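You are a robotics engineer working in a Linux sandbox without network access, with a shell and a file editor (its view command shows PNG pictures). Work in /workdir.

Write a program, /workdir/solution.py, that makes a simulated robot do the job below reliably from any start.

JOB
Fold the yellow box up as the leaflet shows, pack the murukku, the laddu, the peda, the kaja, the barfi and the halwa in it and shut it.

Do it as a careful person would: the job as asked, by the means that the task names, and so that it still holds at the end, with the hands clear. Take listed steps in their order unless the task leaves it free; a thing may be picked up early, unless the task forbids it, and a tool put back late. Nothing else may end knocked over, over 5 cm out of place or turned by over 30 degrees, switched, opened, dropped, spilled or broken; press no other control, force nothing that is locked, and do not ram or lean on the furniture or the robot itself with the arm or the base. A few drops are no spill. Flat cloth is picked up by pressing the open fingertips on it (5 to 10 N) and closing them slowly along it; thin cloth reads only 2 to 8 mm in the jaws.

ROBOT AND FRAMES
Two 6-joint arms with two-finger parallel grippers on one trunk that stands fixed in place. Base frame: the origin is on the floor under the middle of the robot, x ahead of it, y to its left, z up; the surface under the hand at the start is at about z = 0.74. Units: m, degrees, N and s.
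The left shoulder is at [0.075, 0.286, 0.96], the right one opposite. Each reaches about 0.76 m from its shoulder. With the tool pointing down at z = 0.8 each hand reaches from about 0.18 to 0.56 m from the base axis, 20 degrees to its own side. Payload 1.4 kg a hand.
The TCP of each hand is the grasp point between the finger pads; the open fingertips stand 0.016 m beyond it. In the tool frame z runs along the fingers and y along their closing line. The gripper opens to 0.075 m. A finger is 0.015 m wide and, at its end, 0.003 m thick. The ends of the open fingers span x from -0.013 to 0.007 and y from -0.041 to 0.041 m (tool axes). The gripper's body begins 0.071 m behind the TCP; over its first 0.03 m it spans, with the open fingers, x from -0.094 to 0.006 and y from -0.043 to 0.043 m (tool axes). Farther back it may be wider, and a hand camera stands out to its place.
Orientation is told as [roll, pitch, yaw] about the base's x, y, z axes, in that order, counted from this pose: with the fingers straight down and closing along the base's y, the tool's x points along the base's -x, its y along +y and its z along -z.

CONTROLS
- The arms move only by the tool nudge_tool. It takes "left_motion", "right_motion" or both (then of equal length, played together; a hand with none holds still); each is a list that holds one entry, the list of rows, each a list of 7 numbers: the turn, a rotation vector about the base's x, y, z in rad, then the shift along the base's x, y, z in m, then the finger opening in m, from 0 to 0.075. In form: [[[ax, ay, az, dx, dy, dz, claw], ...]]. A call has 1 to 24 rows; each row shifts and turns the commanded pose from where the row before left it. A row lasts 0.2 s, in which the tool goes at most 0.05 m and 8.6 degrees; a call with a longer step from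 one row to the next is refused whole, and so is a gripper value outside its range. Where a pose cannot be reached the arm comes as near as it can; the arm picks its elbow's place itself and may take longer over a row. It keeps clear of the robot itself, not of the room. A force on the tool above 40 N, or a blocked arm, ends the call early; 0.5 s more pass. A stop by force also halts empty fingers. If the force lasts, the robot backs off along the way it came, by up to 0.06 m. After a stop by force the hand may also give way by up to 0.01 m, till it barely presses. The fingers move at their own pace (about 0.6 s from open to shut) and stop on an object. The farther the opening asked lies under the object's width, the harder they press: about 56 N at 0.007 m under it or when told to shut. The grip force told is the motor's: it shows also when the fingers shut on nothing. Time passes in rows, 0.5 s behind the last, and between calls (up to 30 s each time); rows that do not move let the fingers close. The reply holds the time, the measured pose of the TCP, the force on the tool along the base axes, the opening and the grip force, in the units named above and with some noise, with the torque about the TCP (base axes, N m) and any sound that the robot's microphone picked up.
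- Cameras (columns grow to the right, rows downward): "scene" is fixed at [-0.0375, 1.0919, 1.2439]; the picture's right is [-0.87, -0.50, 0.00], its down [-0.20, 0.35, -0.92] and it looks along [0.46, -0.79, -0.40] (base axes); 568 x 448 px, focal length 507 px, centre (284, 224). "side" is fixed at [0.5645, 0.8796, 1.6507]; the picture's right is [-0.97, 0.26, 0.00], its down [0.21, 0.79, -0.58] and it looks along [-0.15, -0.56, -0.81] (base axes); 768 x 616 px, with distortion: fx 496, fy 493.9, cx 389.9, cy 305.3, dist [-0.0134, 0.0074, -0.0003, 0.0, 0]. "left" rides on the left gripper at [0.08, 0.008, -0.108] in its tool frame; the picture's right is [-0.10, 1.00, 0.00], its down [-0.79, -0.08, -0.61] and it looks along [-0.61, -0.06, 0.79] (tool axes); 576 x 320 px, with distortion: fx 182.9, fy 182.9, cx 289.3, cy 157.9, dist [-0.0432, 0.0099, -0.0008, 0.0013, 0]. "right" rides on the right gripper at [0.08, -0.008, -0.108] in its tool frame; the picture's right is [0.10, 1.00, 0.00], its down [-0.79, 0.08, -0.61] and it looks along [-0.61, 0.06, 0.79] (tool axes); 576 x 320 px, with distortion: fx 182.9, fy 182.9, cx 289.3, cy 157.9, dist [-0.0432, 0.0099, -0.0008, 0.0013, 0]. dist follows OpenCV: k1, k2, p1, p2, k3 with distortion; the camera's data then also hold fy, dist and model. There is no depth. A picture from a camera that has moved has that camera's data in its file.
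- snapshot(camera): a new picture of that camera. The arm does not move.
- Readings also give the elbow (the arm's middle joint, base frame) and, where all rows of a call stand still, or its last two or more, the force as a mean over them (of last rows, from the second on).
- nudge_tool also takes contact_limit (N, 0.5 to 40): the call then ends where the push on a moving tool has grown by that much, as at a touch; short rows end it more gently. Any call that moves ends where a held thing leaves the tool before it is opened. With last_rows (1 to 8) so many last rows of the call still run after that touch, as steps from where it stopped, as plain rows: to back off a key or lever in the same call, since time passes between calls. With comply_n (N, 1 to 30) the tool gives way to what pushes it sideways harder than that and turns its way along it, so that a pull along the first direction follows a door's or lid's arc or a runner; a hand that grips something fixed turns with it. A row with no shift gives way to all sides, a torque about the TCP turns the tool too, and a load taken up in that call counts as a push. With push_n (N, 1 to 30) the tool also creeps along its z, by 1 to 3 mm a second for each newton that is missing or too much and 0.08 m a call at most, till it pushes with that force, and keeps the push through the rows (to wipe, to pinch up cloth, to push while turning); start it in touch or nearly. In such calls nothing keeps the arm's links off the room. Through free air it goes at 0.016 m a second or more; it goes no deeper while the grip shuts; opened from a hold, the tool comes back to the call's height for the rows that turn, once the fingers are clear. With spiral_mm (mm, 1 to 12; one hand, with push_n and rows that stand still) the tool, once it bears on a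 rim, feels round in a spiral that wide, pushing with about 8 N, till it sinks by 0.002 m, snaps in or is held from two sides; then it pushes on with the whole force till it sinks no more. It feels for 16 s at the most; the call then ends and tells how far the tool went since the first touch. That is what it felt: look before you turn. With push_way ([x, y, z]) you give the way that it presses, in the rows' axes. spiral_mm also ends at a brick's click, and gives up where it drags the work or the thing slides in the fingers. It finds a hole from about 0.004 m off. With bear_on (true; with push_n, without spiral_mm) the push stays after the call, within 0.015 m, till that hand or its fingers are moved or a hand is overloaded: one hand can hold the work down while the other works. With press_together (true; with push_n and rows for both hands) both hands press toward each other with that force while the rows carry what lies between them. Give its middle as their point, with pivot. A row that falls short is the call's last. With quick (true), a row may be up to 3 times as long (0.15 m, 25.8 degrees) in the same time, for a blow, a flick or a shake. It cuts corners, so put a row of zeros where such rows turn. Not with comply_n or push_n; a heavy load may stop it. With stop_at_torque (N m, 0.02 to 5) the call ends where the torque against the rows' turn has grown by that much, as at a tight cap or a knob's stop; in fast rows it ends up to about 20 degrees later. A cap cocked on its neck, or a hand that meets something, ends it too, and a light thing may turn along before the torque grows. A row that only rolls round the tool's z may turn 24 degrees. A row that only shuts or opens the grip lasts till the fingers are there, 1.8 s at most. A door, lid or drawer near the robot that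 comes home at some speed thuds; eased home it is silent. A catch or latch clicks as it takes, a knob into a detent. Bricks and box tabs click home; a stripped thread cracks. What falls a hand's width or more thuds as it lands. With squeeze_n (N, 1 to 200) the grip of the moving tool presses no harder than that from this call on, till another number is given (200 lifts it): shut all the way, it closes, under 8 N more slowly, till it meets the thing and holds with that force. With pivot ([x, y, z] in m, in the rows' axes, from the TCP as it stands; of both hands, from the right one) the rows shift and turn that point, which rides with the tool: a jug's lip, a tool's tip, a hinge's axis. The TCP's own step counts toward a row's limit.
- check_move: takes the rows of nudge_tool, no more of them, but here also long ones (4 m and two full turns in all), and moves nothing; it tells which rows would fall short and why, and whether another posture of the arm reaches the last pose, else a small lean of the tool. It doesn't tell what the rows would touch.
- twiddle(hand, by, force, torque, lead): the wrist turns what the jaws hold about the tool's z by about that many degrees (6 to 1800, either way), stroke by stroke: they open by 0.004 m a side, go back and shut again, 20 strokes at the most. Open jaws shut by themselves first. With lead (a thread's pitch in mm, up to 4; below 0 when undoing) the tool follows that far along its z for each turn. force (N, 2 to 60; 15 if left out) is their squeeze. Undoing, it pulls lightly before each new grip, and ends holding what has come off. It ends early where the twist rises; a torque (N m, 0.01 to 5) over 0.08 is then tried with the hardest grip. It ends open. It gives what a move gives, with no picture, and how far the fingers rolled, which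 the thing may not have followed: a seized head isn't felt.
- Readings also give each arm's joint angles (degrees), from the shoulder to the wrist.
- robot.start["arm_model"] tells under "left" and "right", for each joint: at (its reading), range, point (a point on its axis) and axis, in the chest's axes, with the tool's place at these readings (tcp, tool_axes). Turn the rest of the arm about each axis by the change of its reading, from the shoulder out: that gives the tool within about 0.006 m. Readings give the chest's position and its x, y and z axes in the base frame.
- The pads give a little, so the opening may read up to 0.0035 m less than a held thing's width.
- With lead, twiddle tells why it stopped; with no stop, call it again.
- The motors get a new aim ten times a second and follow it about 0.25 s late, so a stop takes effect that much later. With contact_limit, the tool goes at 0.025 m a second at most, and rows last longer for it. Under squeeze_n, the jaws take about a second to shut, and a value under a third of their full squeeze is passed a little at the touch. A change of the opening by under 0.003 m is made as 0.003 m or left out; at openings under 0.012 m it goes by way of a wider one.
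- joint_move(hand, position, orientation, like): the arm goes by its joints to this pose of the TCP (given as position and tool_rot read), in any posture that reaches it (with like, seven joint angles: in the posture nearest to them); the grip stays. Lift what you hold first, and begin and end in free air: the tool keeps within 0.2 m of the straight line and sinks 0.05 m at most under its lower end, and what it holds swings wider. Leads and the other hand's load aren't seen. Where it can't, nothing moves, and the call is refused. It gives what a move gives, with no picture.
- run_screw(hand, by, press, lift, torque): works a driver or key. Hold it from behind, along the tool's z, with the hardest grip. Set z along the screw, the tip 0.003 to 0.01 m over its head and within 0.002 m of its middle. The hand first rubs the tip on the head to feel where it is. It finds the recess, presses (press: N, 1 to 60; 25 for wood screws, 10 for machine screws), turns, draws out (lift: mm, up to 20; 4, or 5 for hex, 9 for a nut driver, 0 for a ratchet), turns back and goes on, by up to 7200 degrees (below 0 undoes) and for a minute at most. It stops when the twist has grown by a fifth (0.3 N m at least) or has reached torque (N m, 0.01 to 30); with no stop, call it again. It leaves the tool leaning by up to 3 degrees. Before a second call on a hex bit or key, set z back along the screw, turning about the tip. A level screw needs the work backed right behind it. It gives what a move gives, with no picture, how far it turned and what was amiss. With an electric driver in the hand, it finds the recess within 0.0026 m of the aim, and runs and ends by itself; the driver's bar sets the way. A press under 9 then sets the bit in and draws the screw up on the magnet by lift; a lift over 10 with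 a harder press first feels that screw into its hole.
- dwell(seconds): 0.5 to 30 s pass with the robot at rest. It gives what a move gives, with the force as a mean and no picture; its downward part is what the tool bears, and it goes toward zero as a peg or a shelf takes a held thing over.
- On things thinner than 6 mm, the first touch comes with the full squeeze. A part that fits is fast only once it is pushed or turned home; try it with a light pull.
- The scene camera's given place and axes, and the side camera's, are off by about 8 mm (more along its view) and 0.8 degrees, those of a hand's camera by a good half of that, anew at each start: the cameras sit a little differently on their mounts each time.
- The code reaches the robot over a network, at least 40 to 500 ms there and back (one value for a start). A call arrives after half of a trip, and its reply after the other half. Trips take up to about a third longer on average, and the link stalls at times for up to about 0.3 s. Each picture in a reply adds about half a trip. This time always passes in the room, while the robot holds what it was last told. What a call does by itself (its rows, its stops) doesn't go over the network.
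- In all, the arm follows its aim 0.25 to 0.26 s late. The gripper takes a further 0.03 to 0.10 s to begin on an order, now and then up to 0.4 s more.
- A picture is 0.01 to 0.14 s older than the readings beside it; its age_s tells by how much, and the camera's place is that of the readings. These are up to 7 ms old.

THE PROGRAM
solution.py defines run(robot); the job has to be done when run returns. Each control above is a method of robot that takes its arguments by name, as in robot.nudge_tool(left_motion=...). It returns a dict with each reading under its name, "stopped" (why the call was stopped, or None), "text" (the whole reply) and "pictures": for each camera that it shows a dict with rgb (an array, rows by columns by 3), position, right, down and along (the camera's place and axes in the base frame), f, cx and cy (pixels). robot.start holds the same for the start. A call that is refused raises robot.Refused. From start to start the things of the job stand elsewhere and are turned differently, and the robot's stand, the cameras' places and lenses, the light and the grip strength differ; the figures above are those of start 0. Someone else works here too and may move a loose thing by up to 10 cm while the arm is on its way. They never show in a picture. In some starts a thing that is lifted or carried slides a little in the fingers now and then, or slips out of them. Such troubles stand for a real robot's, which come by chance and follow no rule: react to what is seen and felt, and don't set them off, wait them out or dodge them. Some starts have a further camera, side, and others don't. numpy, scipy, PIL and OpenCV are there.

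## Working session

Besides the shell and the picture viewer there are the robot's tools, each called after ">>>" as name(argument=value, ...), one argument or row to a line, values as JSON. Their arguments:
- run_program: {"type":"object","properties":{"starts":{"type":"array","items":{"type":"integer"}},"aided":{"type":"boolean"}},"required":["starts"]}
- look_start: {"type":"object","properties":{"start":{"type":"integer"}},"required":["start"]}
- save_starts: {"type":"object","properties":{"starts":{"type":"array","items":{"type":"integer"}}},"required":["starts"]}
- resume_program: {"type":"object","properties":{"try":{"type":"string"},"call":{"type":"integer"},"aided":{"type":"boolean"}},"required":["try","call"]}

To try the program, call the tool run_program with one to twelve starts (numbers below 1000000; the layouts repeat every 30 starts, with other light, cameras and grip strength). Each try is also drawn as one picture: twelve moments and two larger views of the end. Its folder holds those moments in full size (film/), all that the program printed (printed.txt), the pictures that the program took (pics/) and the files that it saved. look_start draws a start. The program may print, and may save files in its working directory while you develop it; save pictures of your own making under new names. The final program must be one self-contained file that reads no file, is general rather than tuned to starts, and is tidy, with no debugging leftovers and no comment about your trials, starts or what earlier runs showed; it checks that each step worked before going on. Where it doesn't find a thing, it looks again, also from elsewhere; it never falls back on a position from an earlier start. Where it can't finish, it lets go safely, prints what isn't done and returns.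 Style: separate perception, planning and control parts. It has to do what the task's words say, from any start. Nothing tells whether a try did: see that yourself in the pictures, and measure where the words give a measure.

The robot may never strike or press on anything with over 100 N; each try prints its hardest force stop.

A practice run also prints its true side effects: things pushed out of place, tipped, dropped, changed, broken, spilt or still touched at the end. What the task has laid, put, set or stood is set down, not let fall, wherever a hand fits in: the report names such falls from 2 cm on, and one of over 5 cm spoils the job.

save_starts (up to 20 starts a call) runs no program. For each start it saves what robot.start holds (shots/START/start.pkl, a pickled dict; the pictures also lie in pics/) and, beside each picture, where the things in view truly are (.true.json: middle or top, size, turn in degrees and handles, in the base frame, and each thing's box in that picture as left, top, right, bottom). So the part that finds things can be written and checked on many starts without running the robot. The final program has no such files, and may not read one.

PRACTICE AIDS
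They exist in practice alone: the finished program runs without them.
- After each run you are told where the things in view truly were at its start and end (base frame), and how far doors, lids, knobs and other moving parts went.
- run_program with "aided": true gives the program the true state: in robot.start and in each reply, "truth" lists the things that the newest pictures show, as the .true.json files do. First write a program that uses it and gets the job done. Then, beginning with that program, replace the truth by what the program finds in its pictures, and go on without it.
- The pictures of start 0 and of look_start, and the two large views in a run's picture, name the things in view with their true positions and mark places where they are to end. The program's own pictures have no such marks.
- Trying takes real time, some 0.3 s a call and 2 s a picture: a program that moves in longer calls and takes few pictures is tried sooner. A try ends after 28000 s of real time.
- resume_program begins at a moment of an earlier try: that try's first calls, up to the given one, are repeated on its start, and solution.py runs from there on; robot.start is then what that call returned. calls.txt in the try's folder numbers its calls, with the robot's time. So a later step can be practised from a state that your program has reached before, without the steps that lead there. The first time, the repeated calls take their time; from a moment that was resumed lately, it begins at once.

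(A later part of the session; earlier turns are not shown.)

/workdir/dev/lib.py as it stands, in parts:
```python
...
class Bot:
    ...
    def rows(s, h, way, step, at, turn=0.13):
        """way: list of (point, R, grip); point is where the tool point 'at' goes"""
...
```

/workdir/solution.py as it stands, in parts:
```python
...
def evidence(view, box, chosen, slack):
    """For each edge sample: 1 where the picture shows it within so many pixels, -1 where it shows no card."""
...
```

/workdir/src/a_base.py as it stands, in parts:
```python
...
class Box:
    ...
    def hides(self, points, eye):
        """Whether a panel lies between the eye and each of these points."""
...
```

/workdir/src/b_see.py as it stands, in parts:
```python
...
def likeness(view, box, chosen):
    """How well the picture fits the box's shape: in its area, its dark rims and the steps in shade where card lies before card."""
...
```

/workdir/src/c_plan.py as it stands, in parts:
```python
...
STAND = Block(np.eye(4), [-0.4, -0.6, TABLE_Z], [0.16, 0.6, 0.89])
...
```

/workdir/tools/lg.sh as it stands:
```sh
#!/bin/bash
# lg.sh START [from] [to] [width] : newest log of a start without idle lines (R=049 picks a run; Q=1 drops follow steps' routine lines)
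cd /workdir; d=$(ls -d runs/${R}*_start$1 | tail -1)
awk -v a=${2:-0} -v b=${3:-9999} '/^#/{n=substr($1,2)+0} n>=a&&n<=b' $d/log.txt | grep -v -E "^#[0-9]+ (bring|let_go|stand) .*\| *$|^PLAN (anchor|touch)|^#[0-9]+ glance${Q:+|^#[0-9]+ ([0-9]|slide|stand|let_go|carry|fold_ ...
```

```bash
cd /workdir
for s in 3 4 5 7 11 12 13; do echo == $s $(grep "PLAN roll" runs/066_start$s/log.txt | tail -1); grep -B7 -A3 -m1 " pinch_home" runs/066_start$s/log.txt | cut -c1-130; done; R=066 tools/lg.sh 15 602 629 130
```

```text
== 3 PLAN roll the front wall l28:0.89 r1063:0.78 gap 33
#297 90/218 t2.2 l -83,24,92 e 1,0,0 F -5,-1,0 | fw=88 iw=6 lfe=90 rfe=89 wt=7
#298 120/218 t2.1 l -74,24,82 e -13,1,1 F -5,-1,4 g24 | fw=90 iw=11 rfe=90 wt=14
#299 120/218 t4.5 l -74,24,82 e -7,0,-3 F -5,-1,4 g23 | iw=12 wt=27
#300 152/218 t3.9 l -79,24,62 e 2,2,-3 F 0,0,5 g53 | 444,192,-1 iw=13 lfe=92 rfe=93 wt=68
#301 177/218 t3.5 l -75,24,46 e -2,1,0 F -1,0,7 g53 | iw=25 rs=88 wt=82
#302 205/218 t3.5 l -75,24,30 e 8,0,1 F 0,0,6 g40 | 444,191,-1 iw=34 lfe=90 rfe=92 rs=89 wt=92
#303 218/218 t3.7 l -77,24,25 e 7,1,1 F 1,0,6 g32 | fw=88 iw=42 rfe=90 rs=90 wt=96
#304 pinch_home l -81,24,11 e 7,-1,1 F 3,1,1 g23 | fw=89 iw=66 wt=94
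#305 pinch_home l -81,24,11 e 1,-2,1 F 4,1,-1 g15 | 442,192,-1 iw=100 rs=89 wt=73
#306 pinch_home l -83,24,11 e 0,-2,2 F 1,-1,0 g9 | 440,193,0 fw=90 iw=110 rs=88 wt=70
#307 pinch_home l -83,24,11 e -1,-1,1 F -7,2,2 g9 | iw=104 rs=89 wt=77
== 4 PLAN roll the front wall l28:0.95 r1063:0.86 gap 29
#436 97/215 t1.6 l -75,24,90 e -5,2,-2 F -4,-1,1 | fw=90 iw=6 lfe=90 wt=7
#437 122/215 t2.3 l -74,24,80 e -6,3,0 F -3,0,6 g28 | 450,176,-3 fw=91 iw=13 lfe=94 wt=30
#438 147/215 t2.2 l -78,24,64 e 0,3,-1 F 0,1,6 g52 | iw=12 lfe=95 rfe=96 wt=63
#439 169/215 t2.1 l -76,24,49 e -3,2,-1 F -1,0,5 g56 | iw=11 wt=90
#440 195/215 t2.1 l -75,24,34 e 3,2,4 F 0,0,7 g44 | fw=90 iw=21 lfe=90 rfe=93 wt=97
#441 215/215 t2.7 l -77,24,25 e 7,2,4 F 0,1,8 g32 | iw=37 rfe=92 wt=98
#442 215/215 t3.3 l -77,24,25 e 7,2,1 F 1,1,7 g32 | iw=40
#443 pinch_home l -81,24,11 e 7,1,1 F 3,2,4 g24 | fw=89 iw=63 rfe=90 wt=96
#444 pinch_home l -81,24,11 e 2,1,2 F 2,2,3 g15 | iw=100 wt=73
#445 pinch_home l -83,24,11 e 1,1,2 F 0,0,2 g9 | 449,177,-2 fw=90 iw=104 rs=89 wt=76
PLAN heard click, click
== 5 PLAN roll the front wall l24:0.52 r1063:0.84 gap 20
#314 83/215 t2.1 l -86,54,95 e 1,2,-1 F -3,2,0 | fw=86 lfe=90
#315 105/215 t2.0 l -72,54,90 e -4,3,1 F -6,2,4 g10 | fw=90 iw=12 wt=14
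#316 125/215 t2.7 l -72,54,80 e 0,3,0 F -2,0,5 g32 | 450,122,6 fw=91 iw=14 lfe=91 wt=37
#317 146/215 t2.7 l -75,54,65 e 4,0,-1 F 2,2,6 g51 | 450,122,5 fw=90 iw=13 lfe=90 wt=63
#318 165/215 t2.8 l -74,54,52 e 1,0,-3 F 2,0,4 g58 | iw=11 wt=87
#319 193/215 t2.4 l -72,54,33 e 0,1,3 F -1,0,7 g44 | fw=88 iw=28 wt=94
#320 215/215 t2.8 l -75,54,23 e 4,0,-3 F 1,0,4 g33 | 449,122,6 iw=48 wt=97
#321 pinch_home l -81,54,11 e 7,0,0 F 3,-1,1 g25 | fw=89 iw=63 wt=96
#322 pinch_home l -81,54,11 e 2,0,1 F 5,-1,0 g14 | iw=103 wt=71
#323 pinch_home l -83,54,11 e 2,1,0 F 1,0,0 g9 | fw=90 iw=112 wt=68
#324 pinch_home l -83,54,11 e 0,1,1 F -6,3,1 g9 | iw=106 wt=74
== 7 PLAN roll the front wall l24:0.87 r1148:0.64 gap 30
#420 125/220 t1.8 l -72,54,82 e -9,0,1 F -4,1,6 g27 | iw=13 rfe=91 wt=26
#421 148/220 t1.8 l -74,54,68 e -3,-2,0 F 1,1,6 g48 | 463,178,0 fw=91 iw=14 lfe=92 ls=89 wt=55
#422 169/220 t1.7 l -75,54,52 e -2,-2,0 F 0,1,5 g58 | iw=12 lfe=93 ls=88 rs=88 wt=81
#423 189/220 t1.9 l -72,54,39 e -3,-1,3 F -1,0,8 g49 | fw=89 iw=17 lfe=91 ls=90 rs=90 wt=96
#424 212/220 t2.2 l -74,54,26 e 5,-2,2 F 0,1,7 g38 | 462,178,0 iw=32 lfe=90 wt=97
#425 220/220 t2.7 l -75,54,23 e 5,-2,2 F 0,2,7 g33 | iw=42 wt=98
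#426 220/220 t3.1 l -75,54,23 e 4,-2,0 F 1,0,6 g33 | iw=44
#427 pinch_home l -81,54,11 e 6,-1,2 F 1,-1,2 g24 | iw=63 wt=96
#428 pinch_home l -81,54,11 e 1,-1,3 F 2,0,3 g14 | iw=101 wt=72
#429 pinch_home l -83,54,11 e 2,-1,2 F -1,0,3 g10 | fw=90 iw=109 wt=70
#430 pinch_home l -83,54,11 e 0,-1,2 F -6,0,2 g9 | iw=103 wt=77
== 11 PLAN roll the front wall l24:0.95 r469:0.86 gap 25
#330 105/215 t1.8 l -72,54,90 e -6,0,0 F -6,2,4 g10 | fw=90 iw=12 rfe=90 wt=14
#331 121/215 t2.8 l -72,54,82 e -3,0,-2 F -2,0,5 g27 | 467,122,-4 iw=14 wt=35
#332 147/215 t2.5 l -75,54,65 e 2,-2,-1 F 0,1,4 g52 | iw=13 rfe=91 rs=88 wt=64
#333 168/215 t2.4 l -73,54,50 e 0,-2,-3 F 0,-2,4 g54 | iw=12 rfe=90 rs=89 wt=88
#334 195/215 t2.1 l -72,54,32 e 4,-2,2 F 1,0,6 g44 | iw=23 rs=90 wt=96
#335 215/215 t2.3 l -75,54,23 e 4,-1,4 F 0,0,8 g33 | iw=39 wt=98
#336 215/215 t3.0 l -75,54,23 e 4,-1,0 F 0,1,6 g33 | iw=43
#337 pinch_home l -81,54,11 e 5,0,0 F 2,0,2 g24 | fw=89 iw=64 wt=96
#338 pinch_home l -81,54,11 e 0,0,1 F 3,-1,2 g14 | iw=102 wt=72
#339 pinch_home l -83,54,11 e 0,0,1 F -1,0,1 g9 | fw=90 iw=104 rs=89 wt=76
PLAN heard click, click
== 12 PLAN roll the front wall l24:0.95 r475:0.72 gap 26
#355 103/217 t1.9 l -73,54,91 e -5,2,1 F -4,2,3 g6 | fw=91 iw=9 wt=11
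#356 124/217 t2.6 l -72,54,81 e -1,2,1 F -1,0,5 g29 | 465,36,0 iw=14 lfe=95 wt=34
#357 146/217 t2.6 l -75,54,67 e 5,0,-2 F 0,1,4 g50 | iw=13 lfe=96 wt=63
#358 167/217 t2.5 l -74,54,51 e 3,-1,0 F 0,1,6 g57 | fw=90 iw=14 wt=81
#359 192/217 t2.3 l -72,54,35 e 3,0,3 F -1,1,7 g47 | 465,35,0 iw=26 rs=89 wt=90
#360 215/217 t2.8 l -75,54,23 e 5,0,2 F 1,0,6 g34 | fw=89 iw=43 lfe=91 rs=90 wt=95
#361 217/217 t3.3 l -75,54,23 e 5,-1,-2 F 1,0,6 g33 | fw=88 iw=48 lfe=90 wt=96
#362 pinch_home l -81,54,11 e 7,-1,1 F 3,-1,3 g24 | fw=89 iw=65 wt=95
#363 pinch_home l -81,54,11 e 2,0,1 F 3,-2,1 g14 | iw=101 wt=72
#364 pinch_home l -83,54,11 e 3,-1,1 F -2,2,2 g10 | fw=90 iw=109 wt=70
#365 pinch_home l -83,54,11 e 1,0,1 F -6,4,1 g9 | 464,35,0 iw=102 rs=89 wt=79
== 13 PLAN roll the front wall l24:0.88 r475:0.74 gap 33
#320 94/219 t2.1 l -79,54,94 e 2,2,-1 F -4,2,0 | fw=90 iw=6 lfe=90 wt=7
#321 125/219 t1.9 l -72,54,82 e -5,2,3 F -5,1,5 g27 | iw=13 ls=88 wt=25
#322 143/219 t2.4 l -74,54,71 e 1,1,0 F 0,1,5 g46 | 445,31,-1 iw=14 lfe=91 wt=52
#323 162/219 t2.5 l -77,54,57 e 3,0,2 F 0,1,6 g60 | iw=15 lfe=90 wt=71
#324 179/219 t2.8 l -72,54,45 e 1,0,-3 F -1,1,4 g53 | iw=20 lfe=91 ls=89 rs=91 wt=90
#325 211/219 t2.3 l -74,54,26 e 5,0,6 F 0,0,8 g37 | 444,31,-1 fw=88 iw=29 lfe=90 ls=90 wt=98
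#326 219/219 t3.2 l -75,54,23 e 5,-2,-4 F 2,-1,4 g33 | iw=49 wt=97
#327 pinch_home l -81,54,11 e 7,-2,0 F 3,-1,2 g24 | fw=89 iw=63 wt=96
#328 pinch_home l -81,54,11 e 3,-2,1 F 2,-4,2 g14 | iw=102 wt=71
#329 pinch_home l -83,54,11 e 3,-2,2 F -1,1,1 g10 | fw=90 iw=109 wt=70
#330 pinch_home l -83,54,11 e 1,-2,1 F -6,2,0 g9 | iw=104 rs=92 wt=76
#602 LOOK 437/504 447,34,0 e -1,1,0 fw=51(-1) wt=56(+6) iw=19(-3) rfe=101(+6)
PLAN roll the front wall r25:0.72 l621:0.50 gap 25
#607 stand l 35,25,8 e -1,2,0 F 0,-1,7 | ls=91
#608 hold_down l 35,25,8 e -1,2,0 F -1,0,14
#609 roll_front l 35,25,8 e -1,2,0 F 0,0,16 r -101,-54,78 e 0,1,-2 F -2,-2,0 | ls=90
#610 15/110 t2.0 r -86,-54,76 e 0,1,-1 F -2,-1,0 | fw=62 wt=55
#611 31/110 t2.0 r -71,-54,70 e -2,1,-2 F -3,-2,1 | fw=68 iw=25 wt=65
#612 49/110 t2.1 r -75,-54,60 e -2,1,-6 F 0,0,2 g47 | fw=78 iw=30 wt=76
#613 77/110 t1.4 r -72,-54,40 e -2,1,5 F -2,-2,7 g50 | fw=83 iw=36 ls=91 wt=77
#614 94/110 t2.0 r -73,-54,30 e 3,0,13 F -1,-2,10 g42 | fw=85 iw=42 ls=92 wt=74
#615 99/110 t3.7 r -73,-54,28 e 3,0,14 F -1,-2,13 g40 | fw=86 iw=49 wt=70
#616 102/110 t4.5 r -74,-54,26 e -1,-1,-16 F 2,0,2 g37 | fw=88 iw=61 ls=91 rfe=91 rs=91 wt=92
#617 pinch_home r -81,-54,11 e 7,0,-6 F 3,2,0 g26 | fw=89 iw=64 rfe=90 wt=96
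#618 pinch_home r -81,-54,11 e 1,0,-5 F 6,4,-2 g13 | fw=90 iw=106 wt=70
#619 pinch_home r -83,-54,11 e 0,1,-6 F 1,-2,0 g9 | iw=107 wt=73
#620 pinch_home r -83,-54,11 e 0,0,-6 F -5,-4,0 g9 | iw=105 ls=92 wt=75
#621 pinch_home r -81,-54,11 e -3,1,-6 F 8,2,0 g14 | 446,25,-2 t1 bw=-1 ls=91 wt=74
PLAN heard click, click
#622 pinch_home r -83,-54,11 e -3,0,-6 F -2,-2,-0 g9 | 445,25,-3 bw=0 iw=98 wt=83
#623 pinch_home r -83,-54,11 e -3,-1,-6 F -5,-2,0 g9 | 446,25,-2
#624 roll_front l 35,25,8 e -2,-1,0 F -1,-1,16 r -83,-54,81 e 1,-1,-3 F -1,0,-2 g60 | iw=97 wt=82
#626 bring r 2,-56,136 e 1,0,-5 F 1,0,-1 | lfe=90
#629 LOOK 355/417 442,31,-2 e -4,0,0 lbe=86 rbe=74(-6)
#629 DONE roll the front wall over t=1270 real=1443 cpu=123
PLAN fold the right back ear r217:0.92 l137:0.97 gap 26
PLAN move the box l0:0.99 r0:0.99 gap 54
```

```bash
cd /workdir; R=066 tools/lg.sh 5 323 335 170; R=066 tools/lg.sh 7 430 441 170; for s in 3 4 11 12 13; do grep -A7 -m1 " pinch_home" runs/066_start$s/log.txt | tail -5 | cut -c1-100; done; echo; for s in 3 4 5 7 8 11 12 13 14 15; do echo == $s; grep -E "^PLAN fold|^PLAN tip| tip_over | let_go |FAIL" runs/066_start$s/log.txt | sed -n '/PLAN fold/,$p' | sed -E 's/^(#[0-9]+ [a-z_]+) .*\|/\1/' | grep -v "let_go" | head -12 | cut -c1-70 | tr '\n' ';'; echo; done
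```

```text
#323 pinch_home l -83,54,11 e 2,1,0 F 1,0,0 g9 | fw=90 iw=112 wt=68
#324 pinch_home l -83,54,11 e 0,1,1 F -6,3,1 g9 | iw=106 wt=74
#326 STOP pinch_home the move was stopped: stopped in row 7 (left hand): the arm was blocked; the commanded pose is now the measured one | 440,128,8 t5 bw=-2 iw=100 wt=80
#326 FAIL the move was stopped: stopped in row 7 (left hand): the arm was blocked; the commanded pose is now the measured one
#327 retreat l -92,57,11 e 0,0,0 F 1,0,0 g55 r 31,-37,17 e 0,-2,-1 F 0,1,0 | 441,128,8 bw=0 iw=98 wt=81
#328 retreat l -102,58,70 e 5,-3,2 F 2,1,-1 g55 | rfe=90
#329 retreat r 17,-65,68 e -2,-3,-10 F 4,1,-1 | 440,127,8
#335 LOOK 420/539 436,126,8 e -4,0,0 fw=90(+0) wt=82(+1) iw=98(-0)
#335 DONE roll the front wall over t=614 real=733 cpu=60
PLAN lift the lid r52:-0.17 l162:0.39 gap 8
#430 pinch_home l -83,54,11 e 0,-1,2 F -6,0,2 g9 | iw=103 wt=77
#432 STOP pinch_home the move was stopped: stopped in row 7 (left hand): the arm was blocked; the commanded pose is now the measured one | 456,182,2 t5 bw=-2 iw=98 wt=81
#432 FAIL the move was stopped: stopped in row 7 (left hand): the arm was blocked; the commanded pose is now the measured one
#433 retreat l -90,55,12 e 0,0,0 F 1,-1,-1 g55 r 29,-21,15 e -3,-3,-1 F 0,0,1 | 456,183,2 bw=0 iw=96 wt=83
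#434 retreat l -101,55,71 e 4,1,0 F -1,1,-2 g55 | rfe=90
#435 retreat r 14,-59,59 e -4,-3,-12 F 3,2,-1 | 453,174,2 rs=89
#441 LOOK 391/492 447,172,2 e -4,0,0 fw=90(+0) wt=82(-1) iw=98(+2)
#441 DONE roll the front wall over t=794 real=928 cpu=73
PLAN lift the lid r37:0.23 l11:0.19 gap 72
#307 pinch_home l -83,24,11 e -1,-1,1 F -7,2,2 g9 | iw=104 rs=89 wt=77
#308 pinch_home l -81,24,11 e -12,-1,1 F 4,0,6 g14 | 432,198,3 t1 bw=-1 iw=106 rs=88 wt=73
PLAN heard click, click
#309 pinch_home l -83,24,11 e -11,-3,1 F -4,2,2 g8 | 431,198,3 bw=0 iw=96 rs=89 wt=84
#310 pinch_home l -83,24,11 e -7,1,3 F -8,3,4 g9 | 435,200,1 t1 bw=1 iw=94 wt=87
PLAN heard click, click
#446 pinch_home l -83,24,11 e 0,1,2 F -7,3,3 g9 | 449,177,-3 iw=98 wt=82
#447 roll_front l -83,24,81 e 6,2,-1 F 0,-1,0 g60 r 35,-45,7 e -3,2,0 F -2,-1,12 | iw=97
#448 let_go r 35,-45,67 e -1,2,-3 F 0,-1,-1 | 
#449 bring l -5,55,136 e 3,1,2 F -3,0,0 | 
PLAN heard click, click
#340 pinch_home l -83,54,11 e -1,1,0 F -7,2,0 g9 | iw=100 wt=80
#341 roll_front l -83,54,81 e 2,1,0 F 0,0,-1 g60 r 5,-45,6 e -5,0,-2 F 1,1,15 | iw=98 wt=81
#342 let_go r 5,-45,66 e 2,4,0 F 0,0,-1 | 
#343 bring l -2,54,137 e 1,0,1 F -2,0,0 | 
#365 pinch_home l -83,54,11 e 1,0,1 F -6,4,1 g9 | 464,35,0 iw=102 rs=89 wt=79
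#366 pinch_home l -81,54,11 e -9,1,0 F 4,-1,3 g14 | 455,37,0 iw=103 rbe=83 wt=76
PLAN heard click, click
#367 pinch_home l -83,54,11 e -8,1,0 F -4,4,2 g8 | 454,37,1 iw=96 wt=85
#368 pinch_home l -83,54,11 e -7,2,3 F -8,5,3 g9 | 455,38,0 t1 bw=1 iw=94 wt=86
#330 pinch_home l -83,54,11 e 1,-2,1 F -6,2,0 g9 | iw=104 rs=92 wt=76
#331 pinch_home l -81,54,11 e -7,-1,1 F 5,-1,4 g14 | 437,34,0 iw=106 rs=91 wt=72
PLAN heard click, click
#332 pinch_home l -83,54,11 e -6,-1,1 F -3,1,3 g9 | 436,34,0 iw=97 wt=84
#333 pinch_home l -83,54,11 e -5,2,2 F -7,5,2 g9 | 438,35,-1 iw=96 wt=85

== 3
PLAN fold the right front ear r152:0.26 l195:1.00 gap 27;PLAN fold the right front ear r190:0.08 l197:1.00 gap 44;PLAN fold the left front ear l222:-0.16 r249:0.98 gap 26;PLAN fold the right back ear r308:-2.41 l203:0.98 gap 33;PLAN fold the right back ear r370:0.05 l199:1.00 gap 64;PLAN fold the left back ear l101:0.85 r185:0.98 gap 35;PLAN tip the box r 6 0.39;PLAN tip the box l 20 -0.12;#276 tip_over 413,191,-1 t51 fw=51 lfe=88 ls=91 rfe=87 rs=90;#277 tip_over 441,190,0 fw=19 lbe=86 lfe=87 rfe=84 rs=91;#428 FAIL the halwa is not where it was;#489 FAIL the move was stopped: stopped in row 3 (left hand): the held;
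== 4
PLAN fold the right front ear r152:0.26 l199:1.00 gap 29;PLAN fold the right front ear r152:0.29 l199:1.00 gap 28;PLAN fold the right front ear r20:0.96 l139:0.97 gap 47;PLAN fold the left front ear l225:0.00 r645:0.95 gap 38;PLAN fold the right back ear r374:0.51 l199:1.00 gap 27;PLAN fold the right back ear r374:0.46 l199:1.00 gap 27;PLAN fold the right back ear r270:0.85 l137:0.97 gap 30;PLAN fold the left back ear l18:-2.02 r251:0.98 gap 38;PLAN fold the left back ear l15:-2.02 r576:0.94 gap 50;#306 FAIL the move was stopped: row 3 (row 3: the arm would meet the r;PLAN fold the left back ear l174:-0.04 r272:0.92 gap 47;PLAN fold the left back ear l172:0.26 r587:0.95 gap 41;
== 5
PLAN fold the right front ear r192:0.08 l198:1.00 gap 64;PLAN fold the right front ear r192:0.08 l199:1.00 gap 91;PLAN fold the right front ear r16:0.98 l191:0.98 gap 27;PLAN fold the left front ear l222:-0.05 r249:0.98 gap 27;PLAN fold the right back ear r374:0.15 l199:1.00 gap 29;PLAN fold the right back ear r374:0.14 l199:1.00 gap 29;PLAN fold the left back ear l15:-2.02 r251:0.98 gap 29;PLAN tip the box r 3 0.66;PLAN tip the box r 2 0.51;#293 tip_over 415,111,7 t50 fw=50 lfe=89 ls=91 rfe=91;#294 tip_over 447,121,7 fw=21 rs=91;#326 FAIL the move was stopped: stopped in row 7 (left hand): the arm ;
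== 7
PLAN fold the right front ear r192:0.26 l194:1.00 gap 35;PLAN fold the right front ear r192:0.26 l193:1.00 gap 54;PLAN fold the left front ear l222:0.09 r249:0.98 gap 27;PLAN fold the right back ear r370:-0.21 l192:1.00 gap 33;PLAN fold the right back ear r370:-0.16 l197:1.00 gap 52;PLAN fold the left back ear l15:-2.02 r185:0.98 gap 27;PLAN fold the left back ear l20:0.98 r645:0.94 gap 29;PLAN tip the box r 4 -0.18;PLAN tip the box l 17 -0.1;PLAN tip the box l 17 -0.09;PLAN tip the box l 17 -0.1;#375 FAIL the box does not come to lie where the hands have room;
== 8
PLAN fold the right front ear r190:-0.46 l199:1.00 gap 52;PLAN fold the right front ear r190:-0.23 l199:1.00 gap 53;PLAN fold the right front ear r17:0.98 l199:0.98 gap 49;PLAN fold the left front ear l222:-0.18 r203:0.98 gap 38;PLAN fold the left front ear l17:0.98 r646:0.95 gap 33;PLAN fold the right back ear r140:0.57 l139:0.98 gap 34;PLAN fold the right back ear r139:0.67 l143:0.98 gap 49;PLAN fold the right back ear r16:0.93 l207:0.98 gap 29;PLAN fold the left back ear l65:0.74 r645:0.95 gap 26;PLAN tip the box l 7 0.26;PLAN tip the box l 8 0.2;#309 tip_over 410,27,-1 t49 fw=49 lfe=90 rfe=99;
== 11
PLAN fold the right front ear r192:-0.13 l199:1.00 gap 87;PLAN fold the right front ear r192:-0.22 l194:1.00 gap 33;PLAN fold the left front ear l222:-0.09 r251:0.98 gap 26;PLAN fold the right back ear r90:0.11 l197:1.00 gap 25;PLAN fold the right back ear r374:0.53 l207:0.98 gap 42;PLAN fold the left back ear l15:-2.02 r185:0.98 gap 26;PLAN tip the box r 6 -0.21;PLAN tip the box l 1 0.19;#308 tip_over 432,126,-3 t49 fw=49 lfe=88 rfe=86 rs=88;#309 tip_over 465,121,-3 fw=21 ls=91 rfe=84;PLAN fold the left back ear l16:0.97 r249:0.97 gap 30;PLAN fold the left back ear l16:0.97 r249:0.97 gap 31;
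== 12
PLAN fold the right front ear r190:-0.56 l197:1.00 gap 44;PLAN fold the right front ear r246:-0.62 l197:1.00 gap 54;PLAN fold the right front ear r308:0.63 l191:0.96 gap 45;PLAN fold the right front ear r54:0.93 l140:0.97 gap 66;PLAN fold the left front ear l258:-0.25 r195:1.00 gap 33;PLAN fold the right back ear r140:0.28 l141:0.98 gap 38;PLAN fold the right back ear r140:0.45 l143:0.98 gap 44;PLAN fold the left back ear l12:-2.02 r249:0.98 gap 32;PLAN fold the left back ear l19:0.97 r242:0.95 gap 38;PLAN tip the box l 5 0.75;PLAN tip the box l 0 0.72;#333 tip_over 428,44,2 t47 fw=47 lfe=93 ls=90 rfe=91;
== 13
PLAN fold the right front ear r246:-0.67 l195:1.00 gap 32;PLAN fold the right front ear r190:-0.81 l193:1.00 gap 37;PLAN fold the right front ear r20:0.97 l197:1.00 gap 36;PLAN fold the left front ear l222:-0.61 r203:0.98 gap 39;PLAN fold the right back ear r97:0.23 l193:0.99 gap 30;PLAN fold the right back ear r53:0.40 l207:0.98 gap 26;PLAN fold the left back ear l104:0.81 r251:0.98 gap 40;PLAN tip the box r 1 0.31;PLAN tip the box r 0 0.29;#278 tip_over 425,33,-2 t48 fw=48 lfe=86 ls=89 rfe=92;#279 tip_over 457,32,-3 fw=21 lfe=84;PLAN fold the right back ear r16:0.91 l139:0.98 gap 46;
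== 14
PLAN fold the right front ear r246:-0.39 l196:1.00 gap 37;PLAN fold the right front ear r190:-0.23 l197:1.00 gap 44;PLAN fold the right front ear r27:0.98 l143:0.96 gap 30;PLAN fold the left front ear l222:-0.15 r203:0.98 gap 37;PLAN fold the right back ear r136:-0.05 l193:1.00 gap 32;PLAN fold the right back ear r136:0.02 l193:1.00 gap 32;PLAN fold the left back ear l54:-2.07 r251:0.98 gap 44;PLAN fold the left back ear l23:0.97 r251:0.97 gap 50;PLAN tip the box r 0 0.9;PLAN tip the box r 0 0.88;#296 tip_over 458,0,4 ls=91 rfe=86;#297 tip_over ;
== 15
PLAN fold the right front ear r246:-0.32 l199:1.00 gap 78;PLAN fold the right front ear r246:-0.46 l195:1.00 gap 33;PLAN fold the right front ear r385:0.13 l197:1.00 gap 46;PLAN fold the right front ear r27:0.98 l143:0.95 gap 41;PLAN fold the right front ear r56:0.92 l198:0.99 gap 42;PLAN fold the left front ear l258:-0.22 r195:1.00 gap 33;PLAN fold the right back ear r93:0.20 l195:1.00 gap 32;PLAN fold the right back ear r94:0.51 l197:1.00 gap 28;PLAN fold the left back ear l65:0.81 r643:0.95 gap 30;PLAN fold the left back ear l15:0.98 r242:0.95 gap 35;PLAN tip the box l 0 0.5;PLAN tip the box l 0 0.56;
```

```bash
cd /workdir; cat > tools/ears.py <<'E'
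import sys,re,glob
for d in sorted(glob.glob(f'/workdir/runs/{sys.argv[1]}_*')):
    out=[]; key=None
    for l in open(d+'/log.txt'):
        m=re.match(r'PLAN fold the (\w+) (\w+) ear (\w)\d+:(\S+)',l)
        if m: key=m[1][0]+m[2][0]+'e'; top=None; sc=m[3]+m[4]; smin=99; last=''
        elif key:
            if re.match(r'#\d+ \d+/\d+ t',l):
                top=top or 0; last=l.split()[1]
                for v in re.findall(key+r'=(-?\d+)',l): top=max(top,int(v))
                for v in re.findall(' '+key[0]+r's=(-?\d+)',l): smin=min(smin,int(v))
            if 'LOOK' in l:
                if top is not None:
                    m=re.search(key+r'=(-?\d+)\(([-+]\d+)\)',l); out.append(f"{key} {sc} {last} max{top} s{smin}>{int(m[1])-int(m[2]) if m else '?'}")
                key=None
    print(d.split('start')[1],'; '.join(out))
E
python3 tools/ears.py 066; R=066 tools/lg.sh 15 253 345 110 | sed -E 's/ F [-0-9,]+//g' | grep -E "t[0-9]\.|LOOK" | head -48
```

```text
10 
11 rfe r-0.22 53/53 max159 s88>84; lfe l-0.09 53/53 max172 s81>89; rbe r0.53 53/53 max165 s79>88; lbe l-2.02 52/52 max162 s81>84; lbe l0.97 26/27 max168 s99>91
12 rfe r-0.62 43/53 max83 s90>47; rfe r0.63 32/32 max151 s82>78; rfe r0.93 27/27 max172 s84>92; lfe l-0.25 53/53 max172 s89>98; rbe r0.45 52/52 max160 s77>84; lbe l-2.02 52/52 max155 s82>80; lbe l0.97 26/26 max169 s80>93; rbe r0.91 30/30 max167 s99>?
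13 rfe r-0.81 53/53 max158 s82>82; rfe r0.97 26/26 max171 s86>93; lfe l-0.61 51/52 max164 s81>85; rbe r0.40 53/53 max156 s83>85; lbe l0.81 52/52 max157 s80>88; rbe r0.91 27/27 max168 s99>95
14 rfe r-0.23 53/53 max154 s82>83; rfe r0.98 26/26 max170 s81>91; lfe l-0.15 52/52 max164 s82>86; rbe r0.02 52/52 max165 s78>89; lbe l-2.07 52/52 max158 s82>82; lbe l0.97 26/26 max167 s99>93
15 rfe r-0.46 44/53 max59 s92>27; rfe r0.13 37/37 max157 s82>82; rfe r0.92 26/26 max172 s82>103; lfe l-0.22 53/53 max172 s92>97; rbe r0.51 51/52 max155 s83>81; lbe l0.81 52/52 max155 s84>82; lbe l0.98 25/26 max164 s99>89; rbe r0.92 28/28 max169 s99>92
3 rfe r0.08 53/53 max164 s82>86; lfe l-0.16 51/52 max172 s81>90; rbe r0.05 53/53 max171 s85>96; lbe l0.85 52/52 max163 s79>87
4 rfe r0.29 52/52 max155 s83>81; rfe r0.96 26/26 max170 s88>97; lfe l0.00 51/53 max170 s81>88; rbe r0.46 52/52 max171 s72>75; rbe r0.85 28/28 max172 s73>97; lbe l-2.02 51/52 max156 s82>82; lbe l-0.04 44/44 max169 s80>91; lbe l0.26 43/43 max167 s76>96; lbe l0.46 43/43 max171 s77>100
5 rfe r0.08 53/53 max157 s87>82; rfe r0.98 26/26 max172 s86>94; lfe l-0.05 51/52 max172 s81>90; rbe r0.14 53/53 max163 s82>88; lbe l-2.02 52/52 max163 s80>84
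6 
7 rfe r0.26 53/53 max162 s83>84; lfe l0.09 51/51 max170 s80>89; rbe r-0.16 53/53 max165 s84>87; lbe l-2.02 51/51 max161 s80>83; lbe l0.98 25/26 max165 s99>90
8 rfe r-0.23 53/53 max157 s82>83; rfe r0.98 26/26 max172 s81>102; lfe l-0.18 51/53 max161 s82>83; lfe l0.98 26/26 max167 s86>91; rbe r0.67 52/52 max161 s78>84; rbe r0.93 26/26 max167 s99>90; lbe l0.74 52/52 max154 s84>83
#253 LOOK 348/382 369,30,4 e -1,0,0 ls=89(-2) lfe=-35(-2) lbe=-33(+1)
#265 LOOK 346/364 413,37,3 e -1,0,0 
#272 6/53 t1.5 r -126,-128,10 e -2,2,0 | rfe=-26
#273 13/53 t1.0 r -136,-105,10 e 3,1,2 | rfe=-1
#274 19/53 t1.0 r -134,-82,14 e 6,2,2 | rfe=25
#275 26/53 t0.5 r -118,-60,19 e 2,-4,-2 | rfe=48
#276 36/53 t0.5 r -98,-52,26 e -14,-7,-8 | rfe=55 rs=92
#277 38/53 t2.7 r -93,-50,28 e -17,-12,-8 | 415,32,2 rfe=57
#278 38/53 t4.0 r -93,-50,28 e -9,-14,-8 | 418,34,4 rfe=58
#279 42/53 t4.0 r -82,-48,28 e -16,-18,-7 | 420,35,5 rfe=59
#280 42/53 t4.0 r -82,-48,28 e -16,-18,-8
#281 42/53 t4.0 r -82,-48,28 e -15,-18,-8 | 420,36,5
#282 43/53 t4.0 r -79,-48,28 e -17,-19,-8 | 421,36,6
#283 43/53 t4.0 r -79,-48,28 e -16,-19,-8
#284 44/53 t4.0 r -76,-48,28 e -18,-19,-8 | 422,37,6
#285 44/53 t4.0 r -76,-48,28 e -18,-20,-8
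#291 LOOK 369/397 421,44,7 e -1,1,0 rs=90(-2) rfe=27(-0)
#298 6/37 t1.5 r -130,-71,16 e 8,4,5 | rfe=40
#299 15/37 t0.5 r -104,-54,22 e -1,0,-1 | rfe=67 rs=91
#300 23/37 t0.5 r -82,-51,27 e -2,-1,-2 | rfe=96 rs=86
#301 31/37 t0.8 r -63,-55,27 e 1,-1,-1 | rfe=136
#302 37/37 t0.8 r -48,-65,27 e 0,-1,-1 | rfe=157 rs=82
#308 LOOK 374/390 421,43,7 e -1,1,0 rs=80(-2) rfe=81(-1)
#323 LOOK 320/344 420,40,6 e 0,0,0 
#330 8/26 t1.5 r -100,-55,34 e 8,1,1 | rfe=114 rs=83
#331 18/26 t0.2 r -67,-54,33 e -7,1,1 | 421,34,6 rfe=147 rs=91
#332 23/26 t1.2 r -52,-63,30 e -15,0,5 | 422,34,6 rfe=169
#333 26/26 t3.0 r -44,-70,29 e -23,-2,8 | rfe=172 rs=82
#334 26/26 t4.0 r -44,-70,29 e -23,-2,7
#335 26/26 t4.0 r -44,-70,29 e -23,-2,7
#336 26/26 t4.0 r -44,-70,29 e -23,-2,7
#337 26/26 t4.0 r -44,-70,29 e -23,-2,7
#344 LOOK 343/365 421,40,6 e -1,1,0 rs=84(-1) rfe=103(+0)
```

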